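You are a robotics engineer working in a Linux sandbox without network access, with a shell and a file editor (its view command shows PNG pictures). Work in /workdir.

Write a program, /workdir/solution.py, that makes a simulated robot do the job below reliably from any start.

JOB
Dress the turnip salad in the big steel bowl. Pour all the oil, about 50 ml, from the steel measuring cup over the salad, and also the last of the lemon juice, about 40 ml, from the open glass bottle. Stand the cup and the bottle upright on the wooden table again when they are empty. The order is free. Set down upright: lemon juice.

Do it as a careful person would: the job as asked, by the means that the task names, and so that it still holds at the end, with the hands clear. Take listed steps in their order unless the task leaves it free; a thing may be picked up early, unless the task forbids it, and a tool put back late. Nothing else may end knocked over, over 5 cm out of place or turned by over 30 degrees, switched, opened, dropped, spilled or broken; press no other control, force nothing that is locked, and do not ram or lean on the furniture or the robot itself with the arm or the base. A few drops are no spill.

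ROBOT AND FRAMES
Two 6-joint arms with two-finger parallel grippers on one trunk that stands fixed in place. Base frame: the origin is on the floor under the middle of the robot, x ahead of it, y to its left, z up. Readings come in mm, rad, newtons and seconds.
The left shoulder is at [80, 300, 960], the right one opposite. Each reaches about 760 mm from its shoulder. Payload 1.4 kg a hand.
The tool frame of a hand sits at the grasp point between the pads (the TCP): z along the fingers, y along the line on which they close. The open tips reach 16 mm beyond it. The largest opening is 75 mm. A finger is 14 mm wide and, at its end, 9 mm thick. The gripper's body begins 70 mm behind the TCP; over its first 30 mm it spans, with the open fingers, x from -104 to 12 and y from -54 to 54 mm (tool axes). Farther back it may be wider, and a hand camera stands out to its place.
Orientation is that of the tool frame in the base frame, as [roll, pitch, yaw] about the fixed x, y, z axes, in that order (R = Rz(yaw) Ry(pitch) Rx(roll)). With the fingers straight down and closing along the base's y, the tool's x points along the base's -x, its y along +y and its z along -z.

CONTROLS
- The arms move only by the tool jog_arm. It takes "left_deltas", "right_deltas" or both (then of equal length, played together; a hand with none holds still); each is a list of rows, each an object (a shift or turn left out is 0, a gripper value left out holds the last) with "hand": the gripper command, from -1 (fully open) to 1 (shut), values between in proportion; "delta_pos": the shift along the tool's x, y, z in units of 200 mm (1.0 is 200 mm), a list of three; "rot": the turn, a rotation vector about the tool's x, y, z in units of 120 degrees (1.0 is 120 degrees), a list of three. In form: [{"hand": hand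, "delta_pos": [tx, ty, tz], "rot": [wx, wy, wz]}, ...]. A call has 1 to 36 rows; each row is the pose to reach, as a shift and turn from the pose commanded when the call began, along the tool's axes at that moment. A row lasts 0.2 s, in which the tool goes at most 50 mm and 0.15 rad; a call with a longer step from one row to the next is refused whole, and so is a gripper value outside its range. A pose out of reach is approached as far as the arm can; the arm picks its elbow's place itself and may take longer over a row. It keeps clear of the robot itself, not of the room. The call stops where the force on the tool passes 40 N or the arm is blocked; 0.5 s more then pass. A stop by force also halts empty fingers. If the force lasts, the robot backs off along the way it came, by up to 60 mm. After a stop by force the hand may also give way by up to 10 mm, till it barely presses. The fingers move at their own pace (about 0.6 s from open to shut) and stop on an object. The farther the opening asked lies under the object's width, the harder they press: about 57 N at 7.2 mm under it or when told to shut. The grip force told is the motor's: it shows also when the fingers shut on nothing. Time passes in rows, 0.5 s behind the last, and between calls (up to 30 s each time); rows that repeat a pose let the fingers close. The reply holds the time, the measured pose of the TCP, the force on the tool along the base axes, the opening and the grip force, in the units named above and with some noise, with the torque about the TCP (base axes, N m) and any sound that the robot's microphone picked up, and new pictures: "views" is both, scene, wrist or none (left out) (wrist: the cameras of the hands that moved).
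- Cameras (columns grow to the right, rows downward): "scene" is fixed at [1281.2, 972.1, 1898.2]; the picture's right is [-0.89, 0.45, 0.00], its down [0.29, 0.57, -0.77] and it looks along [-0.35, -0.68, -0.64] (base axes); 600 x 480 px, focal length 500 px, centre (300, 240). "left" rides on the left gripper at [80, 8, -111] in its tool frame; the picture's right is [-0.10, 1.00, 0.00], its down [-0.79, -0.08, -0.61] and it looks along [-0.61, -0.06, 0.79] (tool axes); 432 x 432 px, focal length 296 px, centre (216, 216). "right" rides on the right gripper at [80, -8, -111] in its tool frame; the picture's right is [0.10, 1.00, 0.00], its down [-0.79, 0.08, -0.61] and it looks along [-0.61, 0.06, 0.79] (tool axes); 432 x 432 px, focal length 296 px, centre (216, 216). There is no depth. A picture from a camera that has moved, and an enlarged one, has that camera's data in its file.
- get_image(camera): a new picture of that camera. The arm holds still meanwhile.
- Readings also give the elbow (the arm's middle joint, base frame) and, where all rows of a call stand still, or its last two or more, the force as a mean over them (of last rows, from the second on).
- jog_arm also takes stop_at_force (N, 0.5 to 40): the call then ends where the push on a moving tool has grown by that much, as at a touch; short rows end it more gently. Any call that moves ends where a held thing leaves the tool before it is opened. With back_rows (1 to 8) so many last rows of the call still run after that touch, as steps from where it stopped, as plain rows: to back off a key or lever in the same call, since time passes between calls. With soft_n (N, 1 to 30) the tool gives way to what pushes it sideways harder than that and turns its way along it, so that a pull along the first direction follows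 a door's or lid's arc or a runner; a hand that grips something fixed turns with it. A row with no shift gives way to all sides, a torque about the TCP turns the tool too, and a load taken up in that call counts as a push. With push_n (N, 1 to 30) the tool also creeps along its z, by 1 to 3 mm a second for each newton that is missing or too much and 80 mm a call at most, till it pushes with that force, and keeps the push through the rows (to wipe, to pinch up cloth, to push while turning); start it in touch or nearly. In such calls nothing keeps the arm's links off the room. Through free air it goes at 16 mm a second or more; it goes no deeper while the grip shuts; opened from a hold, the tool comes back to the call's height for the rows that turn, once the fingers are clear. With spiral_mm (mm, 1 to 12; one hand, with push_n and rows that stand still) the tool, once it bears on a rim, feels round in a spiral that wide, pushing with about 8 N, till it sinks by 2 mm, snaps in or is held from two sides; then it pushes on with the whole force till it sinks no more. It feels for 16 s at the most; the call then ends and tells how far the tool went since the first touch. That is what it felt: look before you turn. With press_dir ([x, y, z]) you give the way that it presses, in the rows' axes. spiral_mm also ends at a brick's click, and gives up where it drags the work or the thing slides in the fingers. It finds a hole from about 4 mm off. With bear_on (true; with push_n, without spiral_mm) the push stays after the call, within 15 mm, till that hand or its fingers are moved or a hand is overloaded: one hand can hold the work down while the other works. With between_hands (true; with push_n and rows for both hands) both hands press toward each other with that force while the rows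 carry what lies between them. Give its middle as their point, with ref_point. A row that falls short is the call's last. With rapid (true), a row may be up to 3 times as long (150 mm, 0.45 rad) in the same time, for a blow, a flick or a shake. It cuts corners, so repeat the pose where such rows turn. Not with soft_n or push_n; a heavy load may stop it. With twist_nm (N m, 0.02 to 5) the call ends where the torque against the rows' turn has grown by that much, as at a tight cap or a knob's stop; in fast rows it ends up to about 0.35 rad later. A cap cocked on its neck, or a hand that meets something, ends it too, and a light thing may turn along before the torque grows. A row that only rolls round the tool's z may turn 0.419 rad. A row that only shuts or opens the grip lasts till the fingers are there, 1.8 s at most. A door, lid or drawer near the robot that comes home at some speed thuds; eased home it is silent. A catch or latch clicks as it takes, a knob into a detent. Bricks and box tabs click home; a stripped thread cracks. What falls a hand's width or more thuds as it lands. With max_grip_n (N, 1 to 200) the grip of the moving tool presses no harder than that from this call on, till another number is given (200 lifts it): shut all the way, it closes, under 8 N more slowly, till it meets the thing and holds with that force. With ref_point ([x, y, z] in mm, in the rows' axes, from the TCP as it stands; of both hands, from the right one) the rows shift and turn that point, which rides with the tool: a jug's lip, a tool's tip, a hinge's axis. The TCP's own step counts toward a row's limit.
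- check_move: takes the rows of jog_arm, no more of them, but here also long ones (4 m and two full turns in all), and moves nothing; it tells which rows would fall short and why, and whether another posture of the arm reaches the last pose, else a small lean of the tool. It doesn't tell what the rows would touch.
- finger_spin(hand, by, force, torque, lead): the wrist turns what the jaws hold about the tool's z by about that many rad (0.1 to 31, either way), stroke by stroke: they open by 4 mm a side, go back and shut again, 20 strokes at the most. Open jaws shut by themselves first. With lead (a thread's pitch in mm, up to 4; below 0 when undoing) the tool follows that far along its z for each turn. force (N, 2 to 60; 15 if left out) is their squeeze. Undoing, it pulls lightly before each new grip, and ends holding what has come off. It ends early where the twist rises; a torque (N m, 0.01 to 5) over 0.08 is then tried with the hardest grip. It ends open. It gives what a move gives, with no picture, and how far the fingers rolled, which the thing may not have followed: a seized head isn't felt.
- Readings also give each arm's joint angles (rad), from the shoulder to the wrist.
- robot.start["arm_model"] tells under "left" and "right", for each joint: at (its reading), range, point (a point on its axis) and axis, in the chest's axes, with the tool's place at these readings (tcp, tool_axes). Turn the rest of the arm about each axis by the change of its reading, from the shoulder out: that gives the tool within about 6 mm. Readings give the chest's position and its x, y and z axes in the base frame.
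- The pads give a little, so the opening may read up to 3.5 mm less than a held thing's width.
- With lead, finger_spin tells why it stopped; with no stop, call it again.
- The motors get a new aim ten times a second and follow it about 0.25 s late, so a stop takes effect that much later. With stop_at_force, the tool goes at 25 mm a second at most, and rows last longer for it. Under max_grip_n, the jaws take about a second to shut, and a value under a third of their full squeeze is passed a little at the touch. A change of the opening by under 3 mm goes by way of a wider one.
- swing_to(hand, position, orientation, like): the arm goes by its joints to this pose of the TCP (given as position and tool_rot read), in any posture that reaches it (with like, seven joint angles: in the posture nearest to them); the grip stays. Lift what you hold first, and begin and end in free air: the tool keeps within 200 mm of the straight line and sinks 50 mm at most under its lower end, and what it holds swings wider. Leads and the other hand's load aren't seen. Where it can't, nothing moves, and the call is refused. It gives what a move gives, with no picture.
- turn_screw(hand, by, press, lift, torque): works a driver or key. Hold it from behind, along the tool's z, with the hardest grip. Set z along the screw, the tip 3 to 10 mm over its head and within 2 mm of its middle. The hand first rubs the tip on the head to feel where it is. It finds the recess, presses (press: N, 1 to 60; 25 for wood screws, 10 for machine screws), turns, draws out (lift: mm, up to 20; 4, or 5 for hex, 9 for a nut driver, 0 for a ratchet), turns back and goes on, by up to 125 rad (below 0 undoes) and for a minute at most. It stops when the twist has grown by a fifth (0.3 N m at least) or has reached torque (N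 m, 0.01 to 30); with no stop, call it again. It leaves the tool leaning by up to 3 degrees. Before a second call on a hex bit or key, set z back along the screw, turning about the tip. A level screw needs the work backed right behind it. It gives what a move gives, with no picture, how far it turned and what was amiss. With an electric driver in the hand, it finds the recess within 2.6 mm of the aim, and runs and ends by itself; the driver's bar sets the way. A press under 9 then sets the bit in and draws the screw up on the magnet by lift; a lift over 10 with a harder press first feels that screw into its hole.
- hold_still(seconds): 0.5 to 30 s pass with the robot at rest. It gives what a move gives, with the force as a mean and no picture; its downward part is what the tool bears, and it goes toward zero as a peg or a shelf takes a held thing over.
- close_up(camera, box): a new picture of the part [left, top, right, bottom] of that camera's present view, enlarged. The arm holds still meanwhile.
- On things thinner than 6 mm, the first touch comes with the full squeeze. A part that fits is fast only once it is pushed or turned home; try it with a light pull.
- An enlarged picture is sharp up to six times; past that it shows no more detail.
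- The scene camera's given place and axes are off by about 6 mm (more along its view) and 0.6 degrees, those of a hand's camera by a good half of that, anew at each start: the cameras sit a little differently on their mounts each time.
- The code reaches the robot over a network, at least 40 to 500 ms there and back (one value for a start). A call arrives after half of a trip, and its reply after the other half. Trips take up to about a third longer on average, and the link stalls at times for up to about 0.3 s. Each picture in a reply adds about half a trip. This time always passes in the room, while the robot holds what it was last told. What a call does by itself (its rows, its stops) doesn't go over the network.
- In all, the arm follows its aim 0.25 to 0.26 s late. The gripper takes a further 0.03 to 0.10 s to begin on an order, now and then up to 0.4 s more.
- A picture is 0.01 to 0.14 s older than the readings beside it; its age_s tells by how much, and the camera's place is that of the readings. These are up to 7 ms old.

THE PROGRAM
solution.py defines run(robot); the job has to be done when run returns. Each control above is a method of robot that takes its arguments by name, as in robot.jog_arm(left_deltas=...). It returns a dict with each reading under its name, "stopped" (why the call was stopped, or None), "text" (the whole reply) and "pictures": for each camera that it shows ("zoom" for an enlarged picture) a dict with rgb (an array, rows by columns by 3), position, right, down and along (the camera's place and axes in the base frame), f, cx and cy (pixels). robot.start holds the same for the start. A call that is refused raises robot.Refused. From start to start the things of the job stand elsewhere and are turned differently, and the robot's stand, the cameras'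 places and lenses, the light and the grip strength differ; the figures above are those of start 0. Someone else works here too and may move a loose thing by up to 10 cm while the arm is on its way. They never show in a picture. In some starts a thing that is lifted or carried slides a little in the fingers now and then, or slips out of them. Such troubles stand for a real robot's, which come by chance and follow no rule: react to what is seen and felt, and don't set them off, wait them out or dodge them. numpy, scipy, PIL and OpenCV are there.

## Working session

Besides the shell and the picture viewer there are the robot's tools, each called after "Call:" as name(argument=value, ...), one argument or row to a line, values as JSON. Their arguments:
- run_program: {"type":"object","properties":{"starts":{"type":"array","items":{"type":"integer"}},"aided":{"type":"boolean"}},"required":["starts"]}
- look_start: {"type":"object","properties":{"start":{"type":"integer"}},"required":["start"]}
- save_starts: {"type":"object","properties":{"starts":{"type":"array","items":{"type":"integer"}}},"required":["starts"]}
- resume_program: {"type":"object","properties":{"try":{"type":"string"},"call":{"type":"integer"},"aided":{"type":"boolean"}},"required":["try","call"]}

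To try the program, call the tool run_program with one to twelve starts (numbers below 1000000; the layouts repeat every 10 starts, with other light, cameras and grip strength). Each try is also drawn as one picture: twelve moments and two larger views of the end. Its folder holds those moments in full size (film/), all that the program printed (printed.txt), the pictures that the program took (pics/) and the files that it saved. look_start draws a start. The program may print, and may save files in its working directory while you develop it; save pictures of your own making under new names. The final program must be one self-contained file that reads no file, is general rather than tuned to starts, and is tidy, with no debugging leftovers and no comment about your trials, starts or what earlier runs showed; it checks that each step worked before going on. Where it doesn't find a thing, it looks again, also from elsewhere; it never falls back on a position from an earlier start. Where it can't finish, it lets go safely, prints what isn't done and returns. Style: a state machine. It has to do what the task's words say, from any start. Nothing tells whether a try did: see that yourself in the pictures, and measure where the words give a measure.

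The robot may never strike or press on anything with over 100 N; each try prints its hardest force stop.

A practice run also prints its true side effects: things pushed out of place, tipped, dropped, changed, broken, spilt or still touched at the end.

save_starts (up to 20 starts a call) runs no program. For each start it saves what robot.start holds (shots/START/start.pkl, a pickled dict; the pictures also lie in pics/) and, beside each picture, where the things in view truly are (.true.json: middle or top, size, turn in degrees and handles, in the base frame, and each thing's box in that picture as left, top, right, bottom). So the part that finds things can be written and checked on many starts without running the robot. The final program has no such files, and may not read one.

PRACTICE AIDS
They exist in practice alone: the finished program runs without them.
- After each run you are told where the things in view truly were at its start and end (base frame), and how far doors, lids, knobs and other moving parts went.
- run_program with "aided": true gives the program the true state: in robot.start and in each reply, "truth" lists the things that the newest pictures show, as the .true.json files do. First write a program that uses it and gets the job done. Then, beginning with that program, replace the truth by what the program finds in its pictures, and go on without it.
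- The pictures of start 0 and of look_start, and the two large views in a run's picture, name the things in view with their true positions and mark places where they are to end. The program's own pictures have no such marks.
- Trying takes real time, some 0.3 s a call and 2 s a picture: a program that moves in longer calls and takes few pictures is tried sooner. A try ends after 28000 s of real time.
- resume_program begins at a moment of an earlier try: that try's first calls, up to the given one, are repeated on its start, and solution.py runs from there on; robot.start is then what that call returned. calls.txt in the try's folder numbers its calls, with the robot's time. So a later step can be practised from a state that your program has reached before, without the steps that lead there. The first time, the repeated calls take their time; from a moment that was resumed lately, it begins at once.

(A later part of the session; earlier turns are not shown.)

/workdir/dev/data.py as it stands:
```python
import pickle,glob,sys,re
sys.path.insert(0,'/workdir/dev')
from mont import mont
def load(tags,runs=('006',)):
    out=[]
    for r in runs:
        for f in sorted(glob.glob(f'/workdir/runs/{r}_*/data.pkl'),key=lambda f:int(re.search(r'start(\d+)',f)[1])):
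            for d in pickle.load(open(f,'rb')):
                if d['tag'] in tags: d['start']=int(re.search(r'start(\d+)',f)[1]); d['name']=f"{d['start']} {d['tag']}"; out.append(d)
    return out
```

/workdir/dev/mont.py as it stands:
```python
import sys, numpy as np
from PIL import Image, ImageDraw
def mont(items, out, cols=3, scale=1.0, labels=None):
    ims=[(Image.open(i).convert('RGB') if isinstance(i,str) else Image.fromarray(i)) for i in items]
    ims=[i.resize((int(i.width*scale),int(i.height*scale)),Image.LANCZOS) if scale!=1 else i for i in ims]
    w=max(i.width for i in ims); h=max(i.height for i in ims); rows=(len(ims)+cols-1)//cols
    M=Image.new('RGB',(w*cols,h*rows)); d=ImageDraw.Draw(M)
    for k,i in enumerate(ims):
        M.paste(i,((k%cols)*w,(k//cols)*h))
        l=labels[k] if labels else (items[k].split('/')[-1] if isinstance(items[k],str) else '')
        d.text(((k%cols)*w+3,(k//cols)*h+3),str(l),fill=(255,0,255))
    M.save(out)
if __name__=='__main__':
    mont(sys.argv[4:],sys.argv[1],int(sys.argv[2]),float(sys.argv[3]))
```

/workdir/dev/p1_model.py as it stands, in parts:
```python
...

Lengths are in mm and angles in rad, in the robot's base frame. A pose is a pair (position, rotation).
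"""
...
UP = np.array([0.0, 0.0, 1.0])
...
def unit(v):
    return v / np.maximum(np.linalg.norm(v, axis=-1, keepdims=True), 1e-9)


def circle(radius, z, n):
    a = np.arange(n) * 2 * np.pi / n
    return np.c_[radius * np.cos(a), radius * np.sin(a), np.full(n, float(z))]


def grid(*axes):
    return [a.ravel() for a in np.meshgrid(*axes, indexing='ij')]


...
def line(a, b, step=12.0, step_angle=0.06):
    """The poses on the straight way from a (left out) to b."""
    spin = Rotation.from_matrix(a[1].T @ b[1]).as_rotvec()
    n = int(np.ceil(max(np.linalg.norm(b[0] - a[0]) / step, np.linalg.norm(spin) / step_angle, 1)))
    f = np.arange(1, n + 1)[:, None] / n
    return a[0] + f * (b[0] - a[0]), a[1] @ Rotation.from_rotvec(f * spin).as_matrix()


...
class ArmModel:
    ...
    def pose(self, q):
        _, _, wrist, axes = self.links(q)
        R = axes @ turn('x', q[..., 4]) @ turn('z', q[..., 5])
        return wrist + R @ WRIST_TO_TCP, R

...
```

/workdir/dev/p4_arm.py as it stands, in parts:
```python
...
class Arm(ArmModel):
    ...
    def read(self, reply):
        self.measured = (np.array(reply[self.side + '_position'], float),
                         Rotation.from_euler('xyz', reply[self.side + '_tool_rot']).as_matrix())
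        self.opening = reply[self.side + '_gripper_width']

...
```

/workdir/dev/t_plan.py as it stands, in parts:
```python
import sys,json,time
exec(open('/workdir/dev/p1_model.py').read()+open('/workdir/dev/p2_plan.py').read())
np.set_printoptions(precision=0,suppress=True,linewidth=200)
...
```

View /workdir/v/a.png

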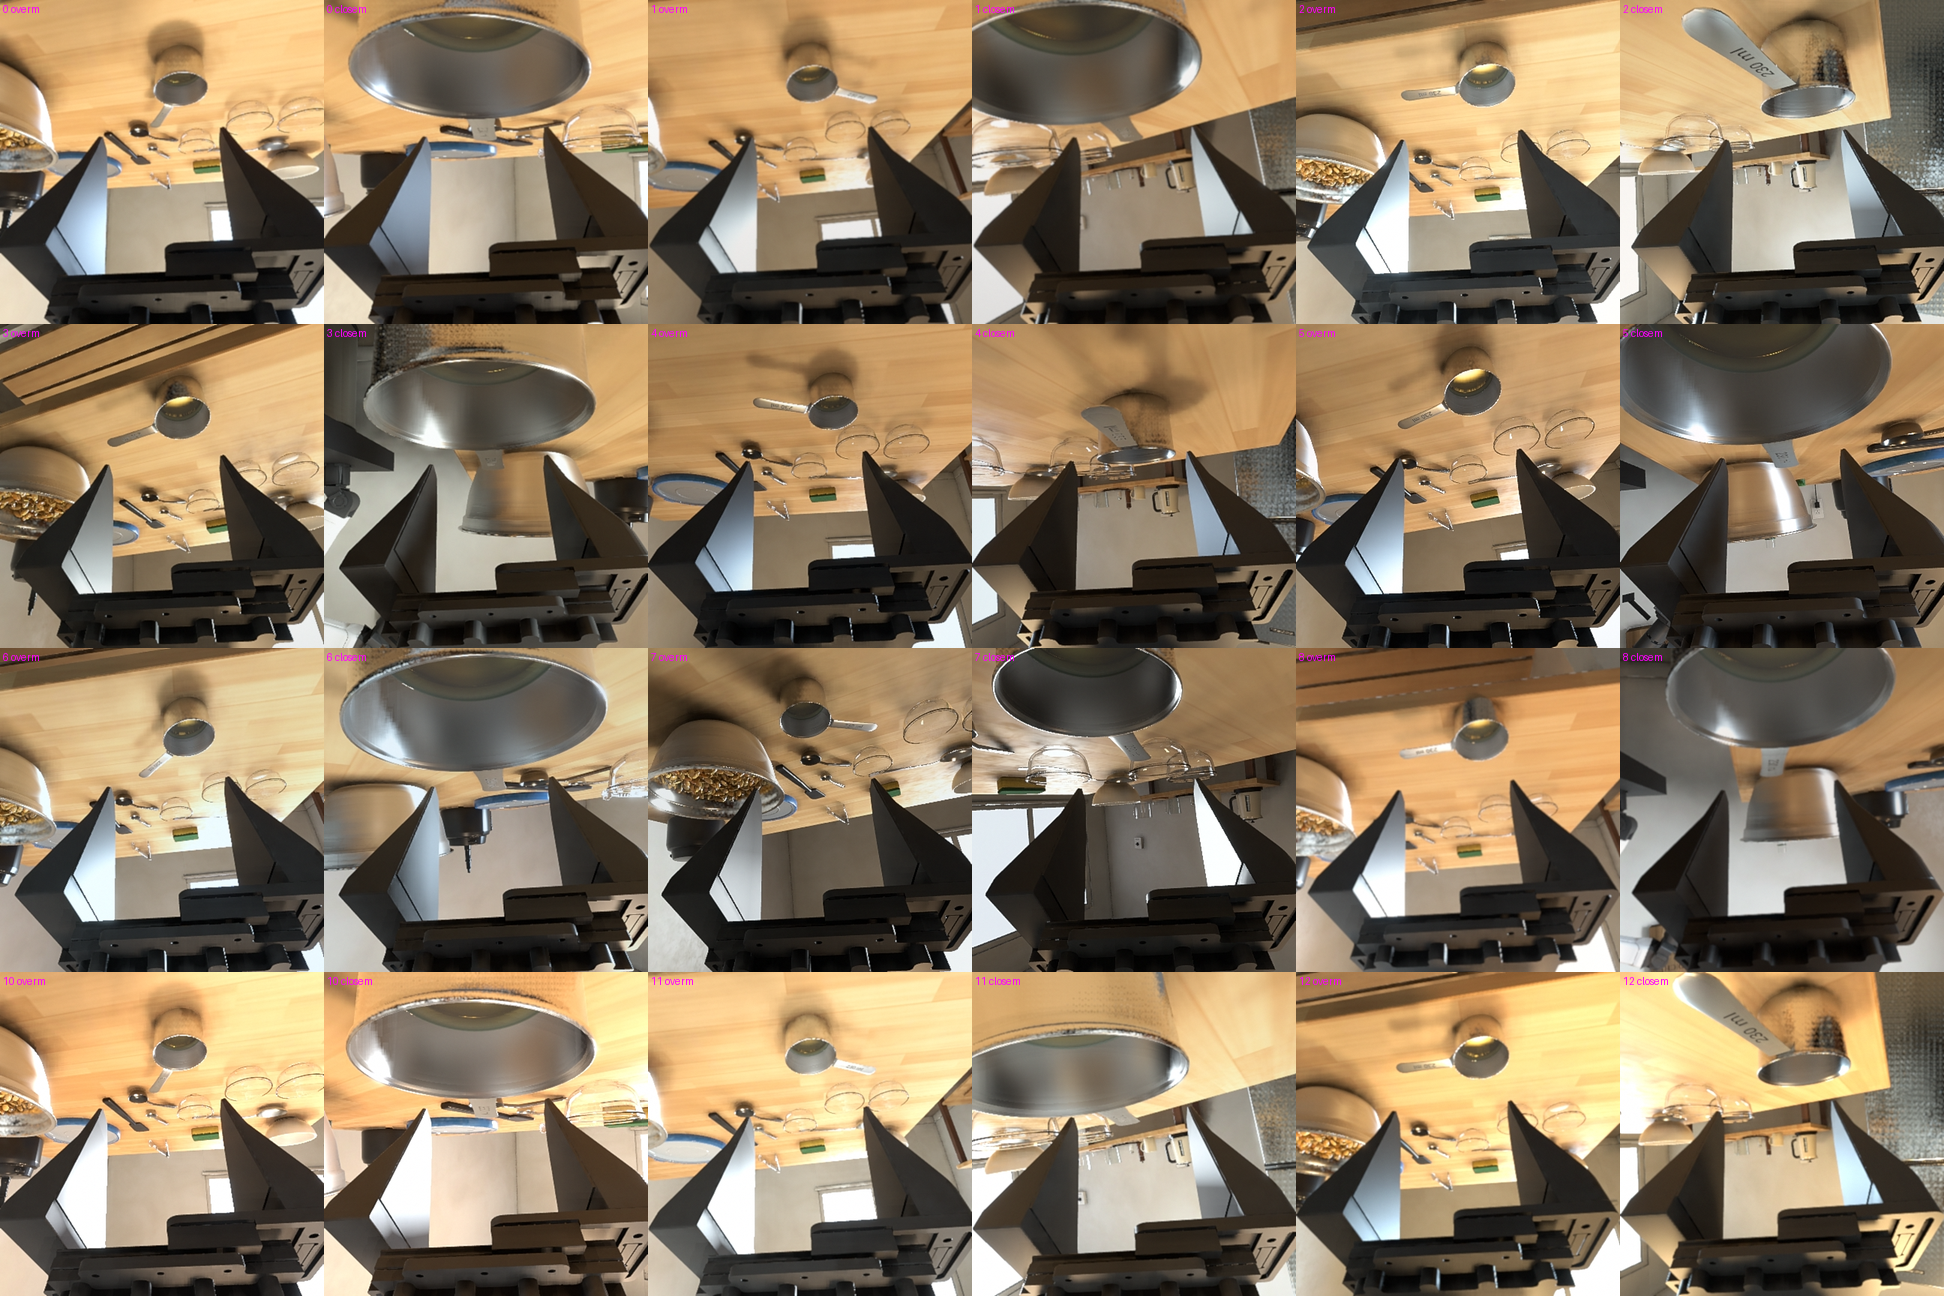

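View /workdir/v/b.png

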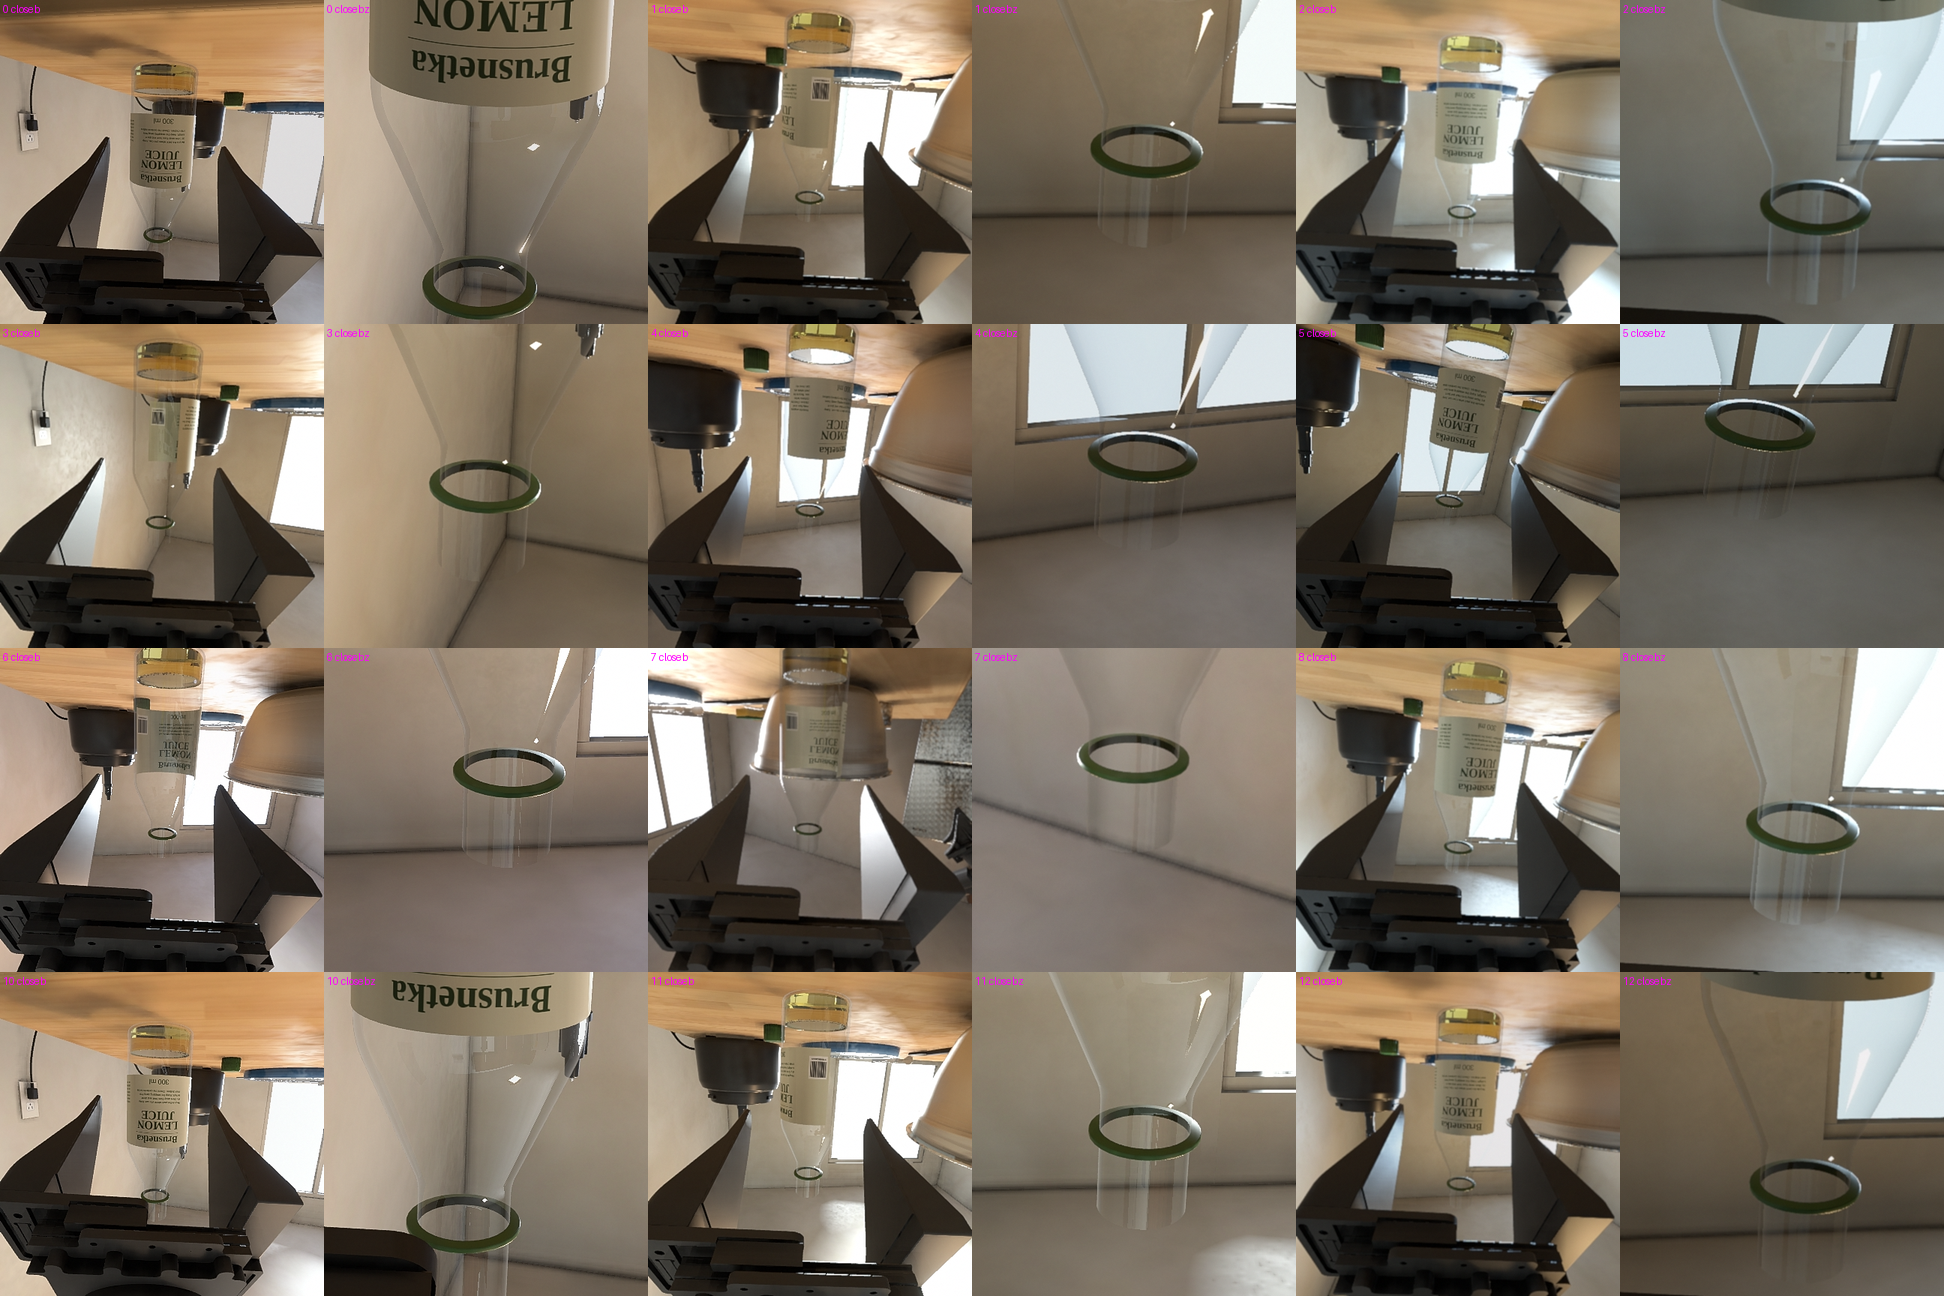

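```bash
cd /workdir/dev; python -c "
from data import *
D=load(['prem','preb'])
mont([d['pic']['rgb'] for d in D],'/workdir/v/a.png',6,0.7,[d['name'] for d in D])
D=load(['scup','sbottle','sbowl'])
D=[d for d in D if d['start'] in (0,2,3,7,8,12)]
mont([d['pic']['rgb'] for d in D],'/workdir/v/b.png',6,0.55,[d['name'] for d in D])
"
```

```text
(no output)
```

View /workdir/v/a.png

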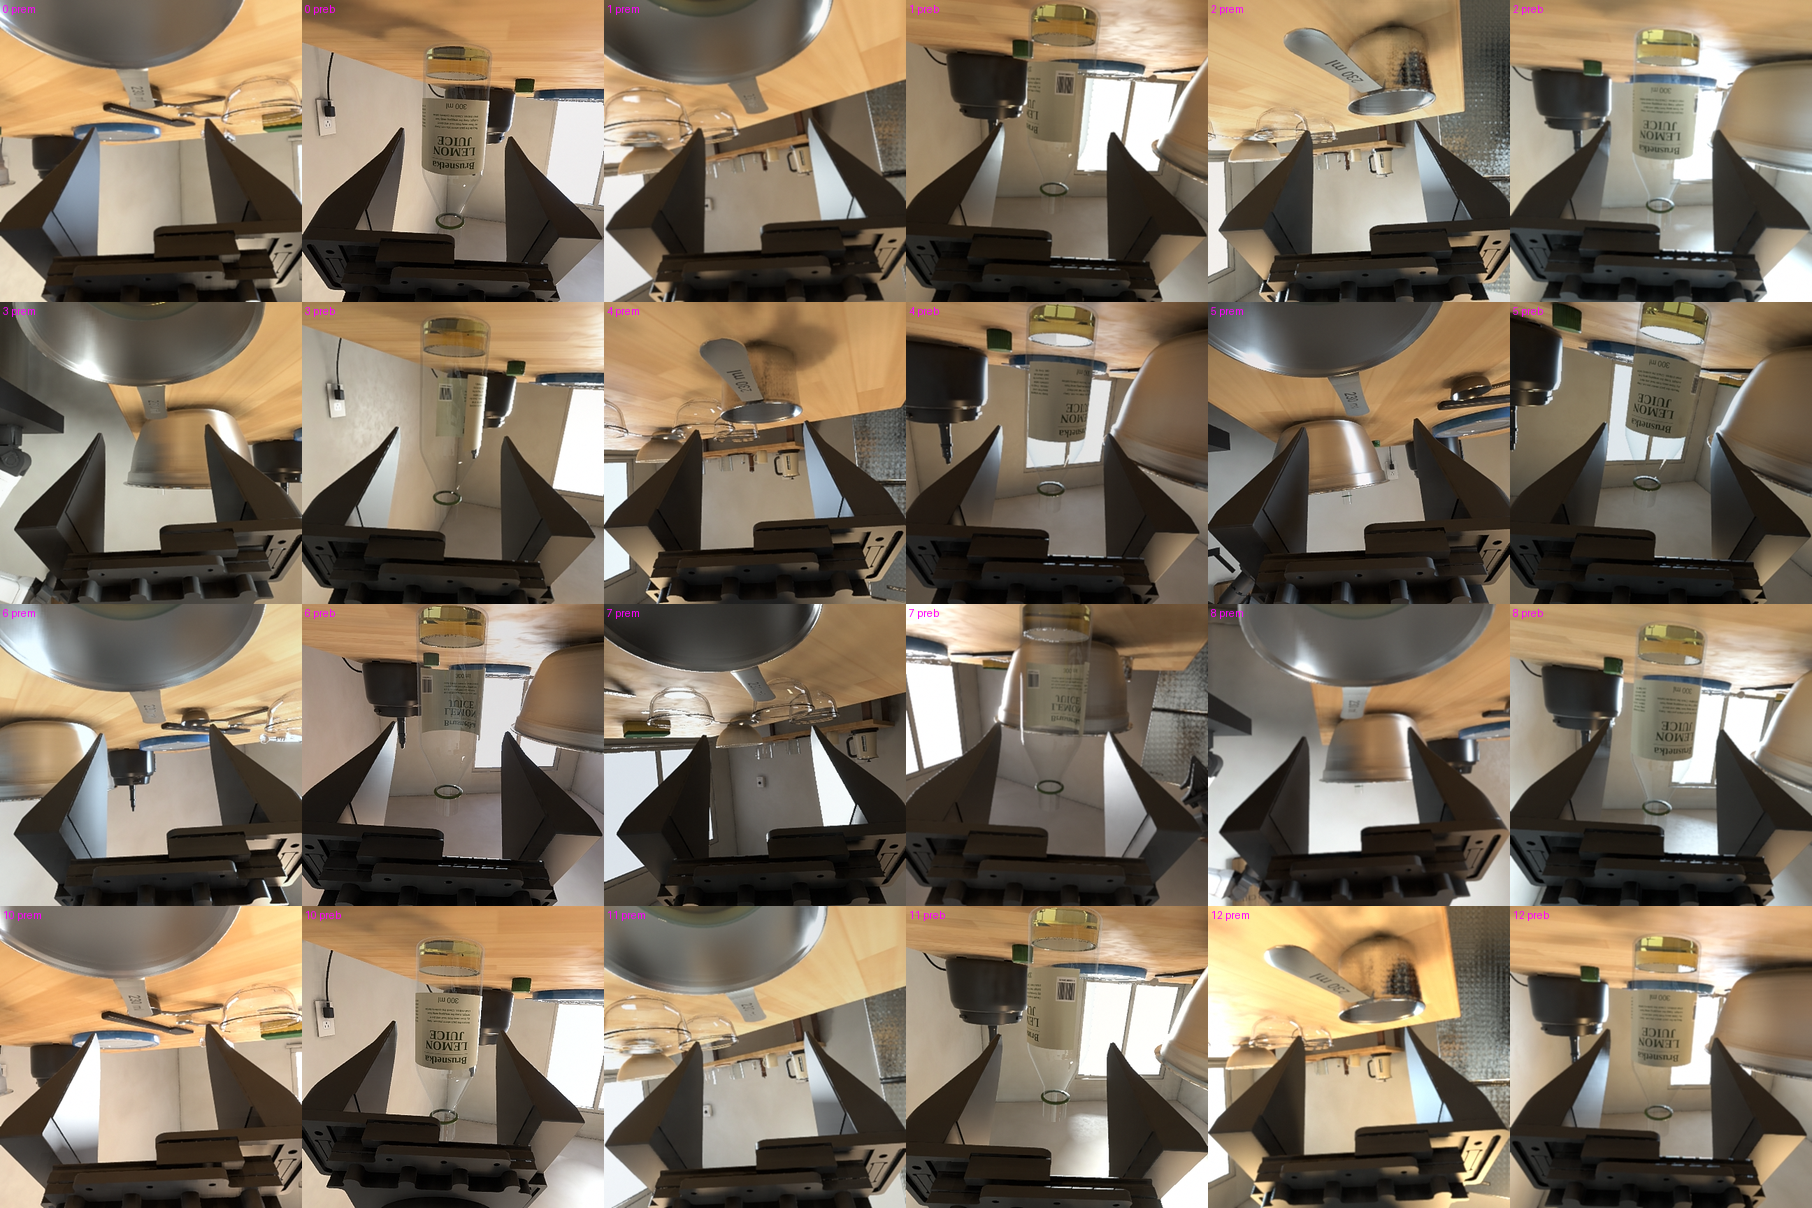

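View /workdir/v/b.png

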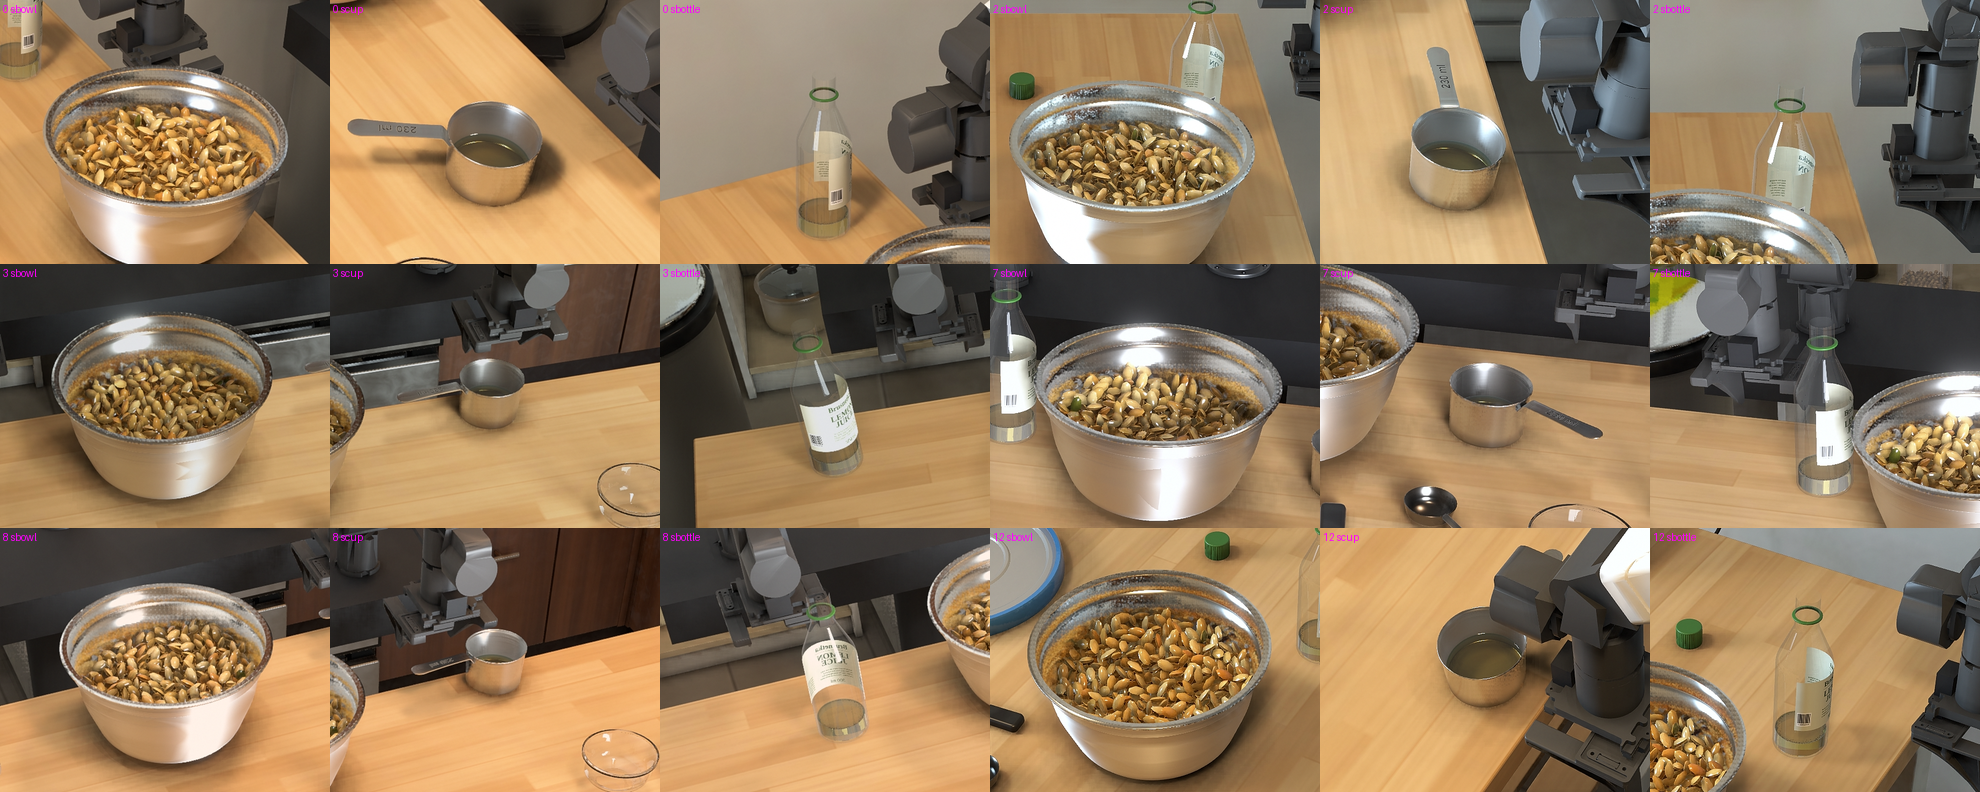

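```bash
cd /workdir/dev; cat > core.py <<'EOF'
exec(open('/workdir/dev/p1_model.py').read()+open('/workdir/dev/p2_plan.py').read())
import sys,time
sys.path.insert(0,'/workdir/dev')
from data import *
np.set_printoptions(precision=1,suppress=True,linewidth=200)
class View:
    def __init__(self, picture):
        self.rgb = np.ascontiguousarray(picture['rgb'])
        self.pose = np.array(picture['position'], float), np.c_[picture['right'], picture['down'], picture['along']]
        self.focal, self.centre = picture['f'], np.array([picture['cx'], picture['cy']])
        self.lab = cv2.cvtColor(self.rgb.astype(np.float32) / 255, cv2.COLOR_RGB2Lab)
        self.fields = {}
    def project(self, points):
        local = (points - self.pose[0]) @ self.pose[1]
        return self.centre + self.focal * local[..., :2] / np.maximum(local[..., 2:], 1.0)
    def edges(self, spread):
        if spread not in self.fields:
            smooth = cv2.GaussianBlur(self.lab * np.float32([1, 1.5, 1.5]), (0, 0), 0.8 + 0.15*spread)
            gx, gy = cv2.Scharr(smooth, -1, 1, 0) / 32, cv2.Scharr(smooth, -1, 0, 1) / 32
            power = (gx * gx + gy * gy).sum(-1)
            scale = np.sqrt(power + 1e-6) * (np.sqrt(cv2.GaussianBlur(power, (0, 0), 4 + spread)) + 1.0)
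            field = np.dstack([(gx * gx - gy * gy).sum(-1), 2 * (gx * gy).sum(-1)]) / scale[..., None]
            self.fields[spread] = cv2.GaussianBlur(field, (0, 0), spread) * np.float32(np.sqrt(1+spread**2/1.5)) if spread else field
        return self.fields[spread]
    def along(self, points, tangents, spread):
        a = self.project(points); t = unit(self.project(points + tangents) - a)
        e = sample(self.edges(spread), a)
        return e[..., 0] * (t[..., 1] ** 2 - t[..., 0] ** 2) - 2 * e[..., 1] * t[..., 0] * t[..., 1]
def sample(image, pixels):
    flat = (pixels - 0.5).astype(np.float32).reshape(-1, pixels.shape[-2], 2)
    parts = [cv2.remap(image, flat[i:i + 30000], None, cv2.INTER_LINEAR) for i in range(0, len(flat), 30000)]
    return np.concatenate(parts).reshape(pixels.shape[:-1] + image.shape[2:])
def cem(score, x, sigma, n=200, rounds=14, seed=0):
    rs=np.random.default_rng(seed); x=np.array(x,float); L=np.diag(np.array(sigma,float)); C=L@L
    best,bs=x,score(x[None])[0]
    for _ in range(rounds):
        X=x+rs.standard_normal((n,len(x)))@np.linalg.cholesky(C+1e-12*np.eye(len(x))).T
        s=score(X); o=np.argsort(-s)[:n//8]
        if s[o[0]]>bs: best,bs=X[o[0]],s[o[0]]
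        d=X[o]-x; C=0.25*C+0.75*d.T@d/len(o); x=X[o].mean(0)
    return best,bs
def ring(r,z,n):
    p=circle(r,z,n); return p,np.cross(UP,p)/r*0.1
def draw(v,P,col=(255,0,255),im=None,s=1):
    if im is None: im=cv2.resize(v.rgb,None,fx=s,fy=s,interpolation=cv2.INTER_CUBIC)
    for u in v.project(P)*s-0.5:
        if abs(u).max()<5000: cv2.circle(im,tuple(int(round(c*8)) for c in u),8,col,-1,cv2.LINE_AA,3)
    return im
EOF
cat > m1.py <<'EOF'
from core import *
# scene: fit circles with free radius, shift across the view only
ims=[];lab=[]
for tag,key,r0,z0 in (('sbowl','bowl',121,124),('scup','cup',38.5,51.5),('sbottle','bottle',15,165)):
  for d in load([tag]):
    v=View(d['pic']); c=d[key] if key=='bowl' else d[key][0]
    P,T=ring(1,0,64)
    def sc(X,sp):
        pts=c+z0*UP+X[:,None,:2]@v.pose[1][:,:2].T+X[:,2,None,None]*P
        return np.tanh(v.along(pts,T,sp)).mean(-1)
    X=np.stack(grid(np.arange(-50,51,1.5),np.arange(-50,51,1.5),[r0]),-1); x=X[np.argmax(sc(X,2))]
    x,s=cem(lambda X:sc(X,0.7),x,[1.5,1.5,1.5])
    print(d['name'],x,'%.2f'%s)
    ims.append(draw(v,c+z0*UP+x[:2]@v.pose[1][:,:2].T+x[2]*P[::2])); lab.append(d['name'])
mont(ims[:4]+ims[12:16]+ims[24:28],'/workdir/v/a.png',4,0.8)
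EOF
python m1.py
```

```text
0 sbowl [ -1.7  17.3 122.1] 0.72
1 sbowl [ -5.2   0.4 122.7] 0.82
2 sbowl [-26.8  27.8 119.8] 0.78
3 sbowl [-11.8  -6.9 119.7] 0.67
4 sbowl [ -3.8 -25.3 123. ] 0.76
5 sbowl [-11.2  -7.1 123.2] 0.78
6 sbowl [-16.6 -16.9 122.6] 0.74
7 sbowl [  5.1   2.6 120.6] 0.73
8 sbowl [  2.   -2.6 122.4] 0.84
10 sbowl [-14.1   5.3 121.4] 0.84
11 sbowl [ -2.3  -9.7 123.5] 0.82
12 sbowl [ -5.9   4.2 120.8] 0.83
0 scup [-2.4 15.8 39.6] 0.88
1 scup [-5.7  2.6 39.6] 0.91
2 scup [-24.5  21.7  39. ] 0.87
3 scup [-6.4 -9.4 40. ] 0.87
4 scup [ -4.1 -22.9  39.5] 0.89
5 scup [-10.1  -5.8  39.8] 0.88
6 scup [-16.7 -16.3  39.4] 0.88
7 scup [ 4.6  1.9 39.5] 0.89
8 scup [ 0.8 -5.1 40. ] 0.88
10 scup [-12.1   1.5  39.3] 0.87
11 scup [-4.3 -7.6 39.9] 0.92
12 scup [-3.7 -1.2 39.1] 0.69
0 sbottle [-1.5 18.2 15.6] 0.90
1 sbottle [-5.  -0.7 15.8] 0.85
2 sbottle [-28.3  31.4  15.6] 0.86
3 sbottle [-9.8 -8.3 16. ] 0.82
4 sbottle [ -3.8 -27.3  15.8] 0.85
5 sbottle [-12.6  -8.4  15.8] 0.87
6 sbottle [-17.8 -18.5  15.9] 0.86
7 sbottle [ 5.1  4.5 16. ] 0.88
8 sbottle [ 2.8 -1.9 15.9] 0.86
10 sbottle [-16.8   7.2  15.6] 0.89
11 sbottle [ -1.8 -11.6  15.8] 0.87
12 sbottle [-9.1  5.1 15.6] 0.91
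```

View /workdir/v/a.png

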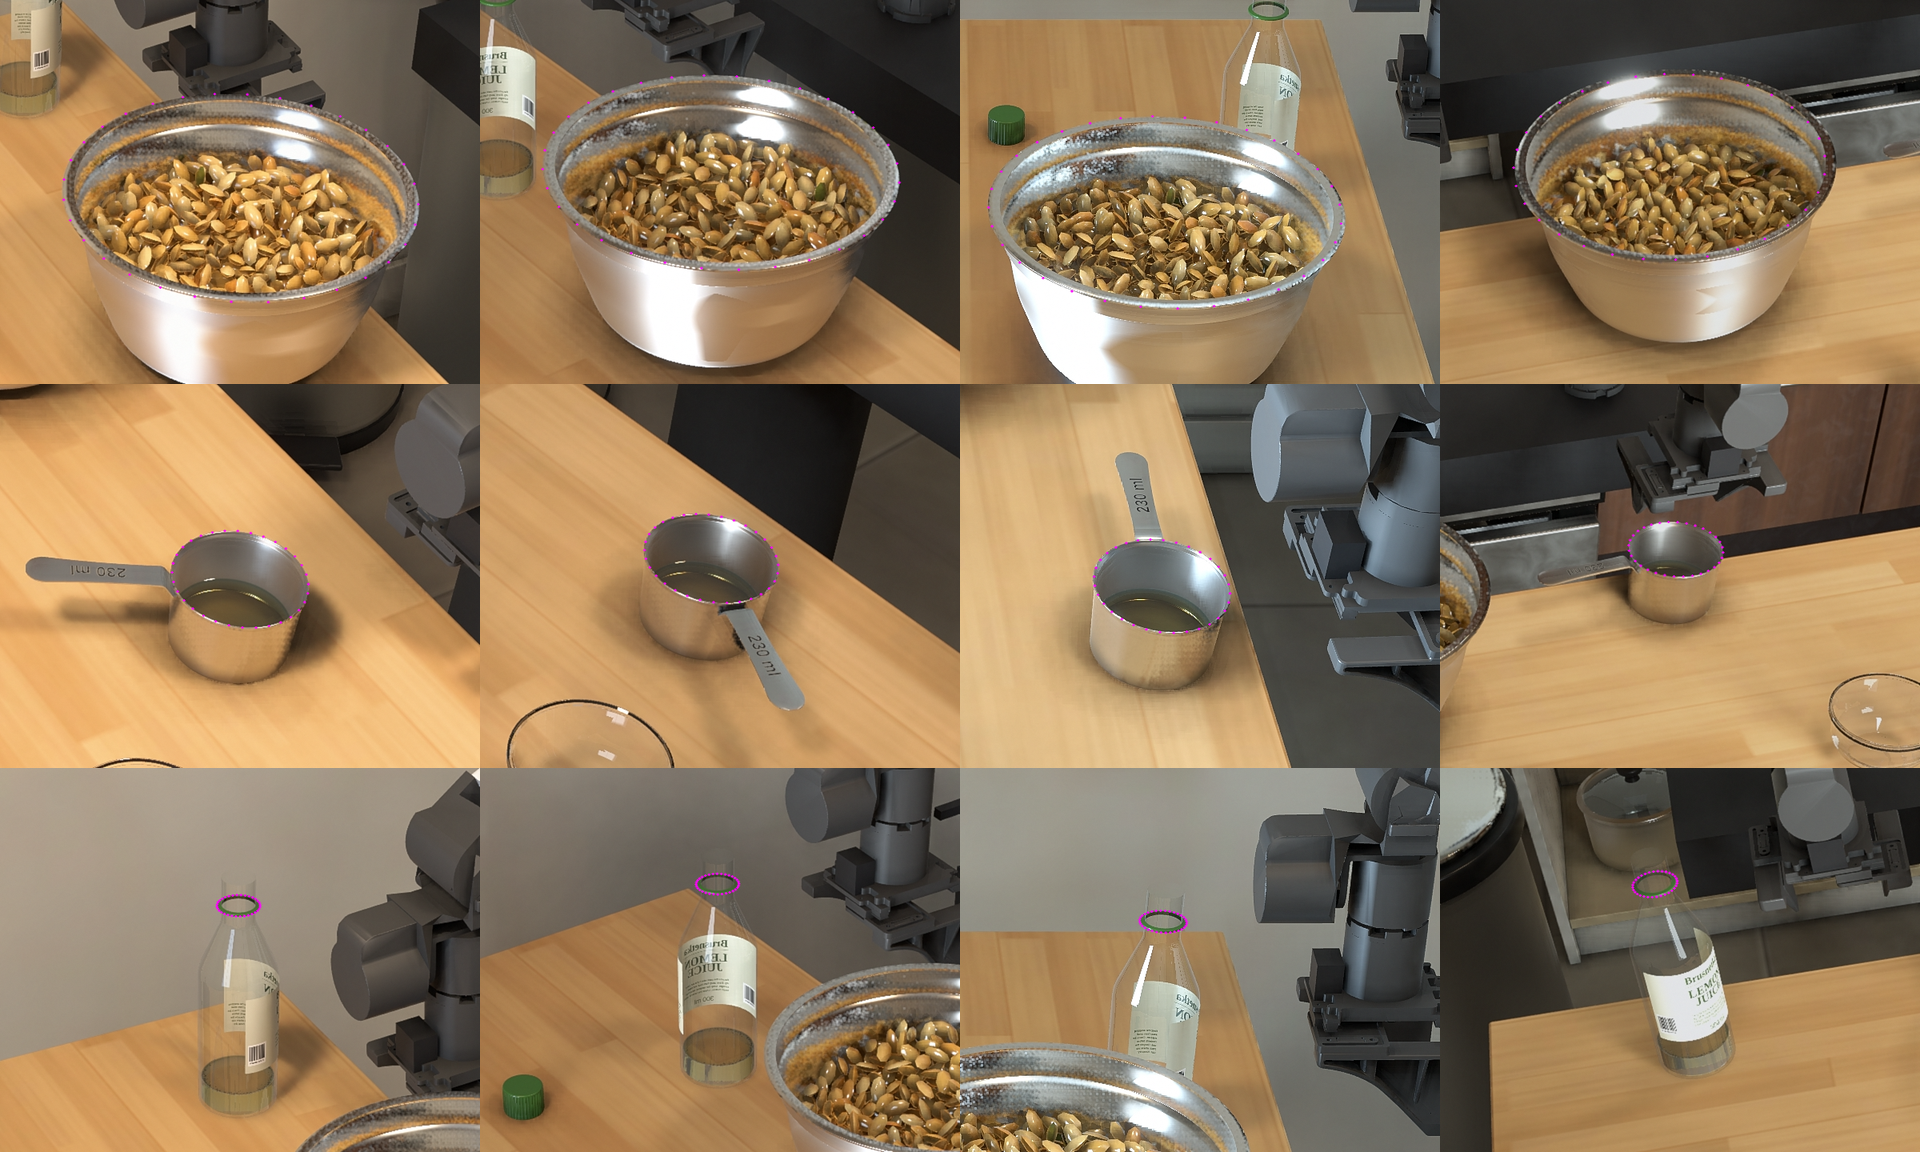

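```bash
cd /workdir/dev; cat > m2.py <<'EOF'
from core import *
ims=[]
def shift(d,key,r0,z0):
    v=View(d['pic']); c=d[key][0]; P,T=ring(r0,z0,64)
    sc=lambda X,sp:np.tanh(v.along(c+X[:,None,:2]@v.pose[1][:,:2].T+P,T,sp)).mean(-1)
    X=np.stack(grid(np.arange(-50,51,1.5),np.arange(-50,51,1.5)),-1); x=X[np.argmax(sc(X,2))]
    x,s=cem(lambda X:sc(X,0.7),x,[1.5,1.5]); return v,c+x@v.pose[1][:,:2].T
for d in load(['scup']):
    if d['start'] not in (0,1,2,4,7,11): continue
    v,c=shift(d,'cup',39.5,51.5)
    ys,xs=np.mgrid[-45:45:1/5,-45:135:1/5]
    P=np.stack([xs,ys,0*xs+50],-1)@d['cup'][1].T+c
    im=sample(v.rgb,v.project(P)).copy()
    for x in range(-40,131,10): cv2.line(im,((x+45)*5,0),((x+45)*5,450),(255,0,255) if x%50==0 else (0,160,255),1)
    for y in range(-40,41,10): cv2.line(im,(0,(y+45)*5),(900,(y+45)*5),(255,0,255) if y==0 else (0,160,255),1)
    ims.append(im)
mont(ims,'/workdir/v/a.png',2,1)
ims=[]
for d in load(['sbottle']):
    if d['start'] not in (0,1,7,8): continue
    v,c=shift(d,'bottle',15.8,165)
    zs,ys=np.mgrid[200:-25:-1/4,-45:45:1/4]
    side=unit(np.cross(c-v.pose[0],UP))
    P=c+ys[...,None]*side+zs[...,None]*UP
    im=sample(v.rgb,v.project(P)).copy()
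    for z in range(0,200,10): cv2.line(im,(0,(200-z)*4),(70,(200-z)*4),(255,0,255) if z%50==0 else (0,160,255),1)
    for y in (-30,30): cv2.line(im,((y+45)*4,0),((y+45)*4,200),(0,160,255),1)
    ims.append(im)
mont(ims,'/workdir/v/b.png',4,1)
EOF
python m2.py
```

```text
(no output)
```

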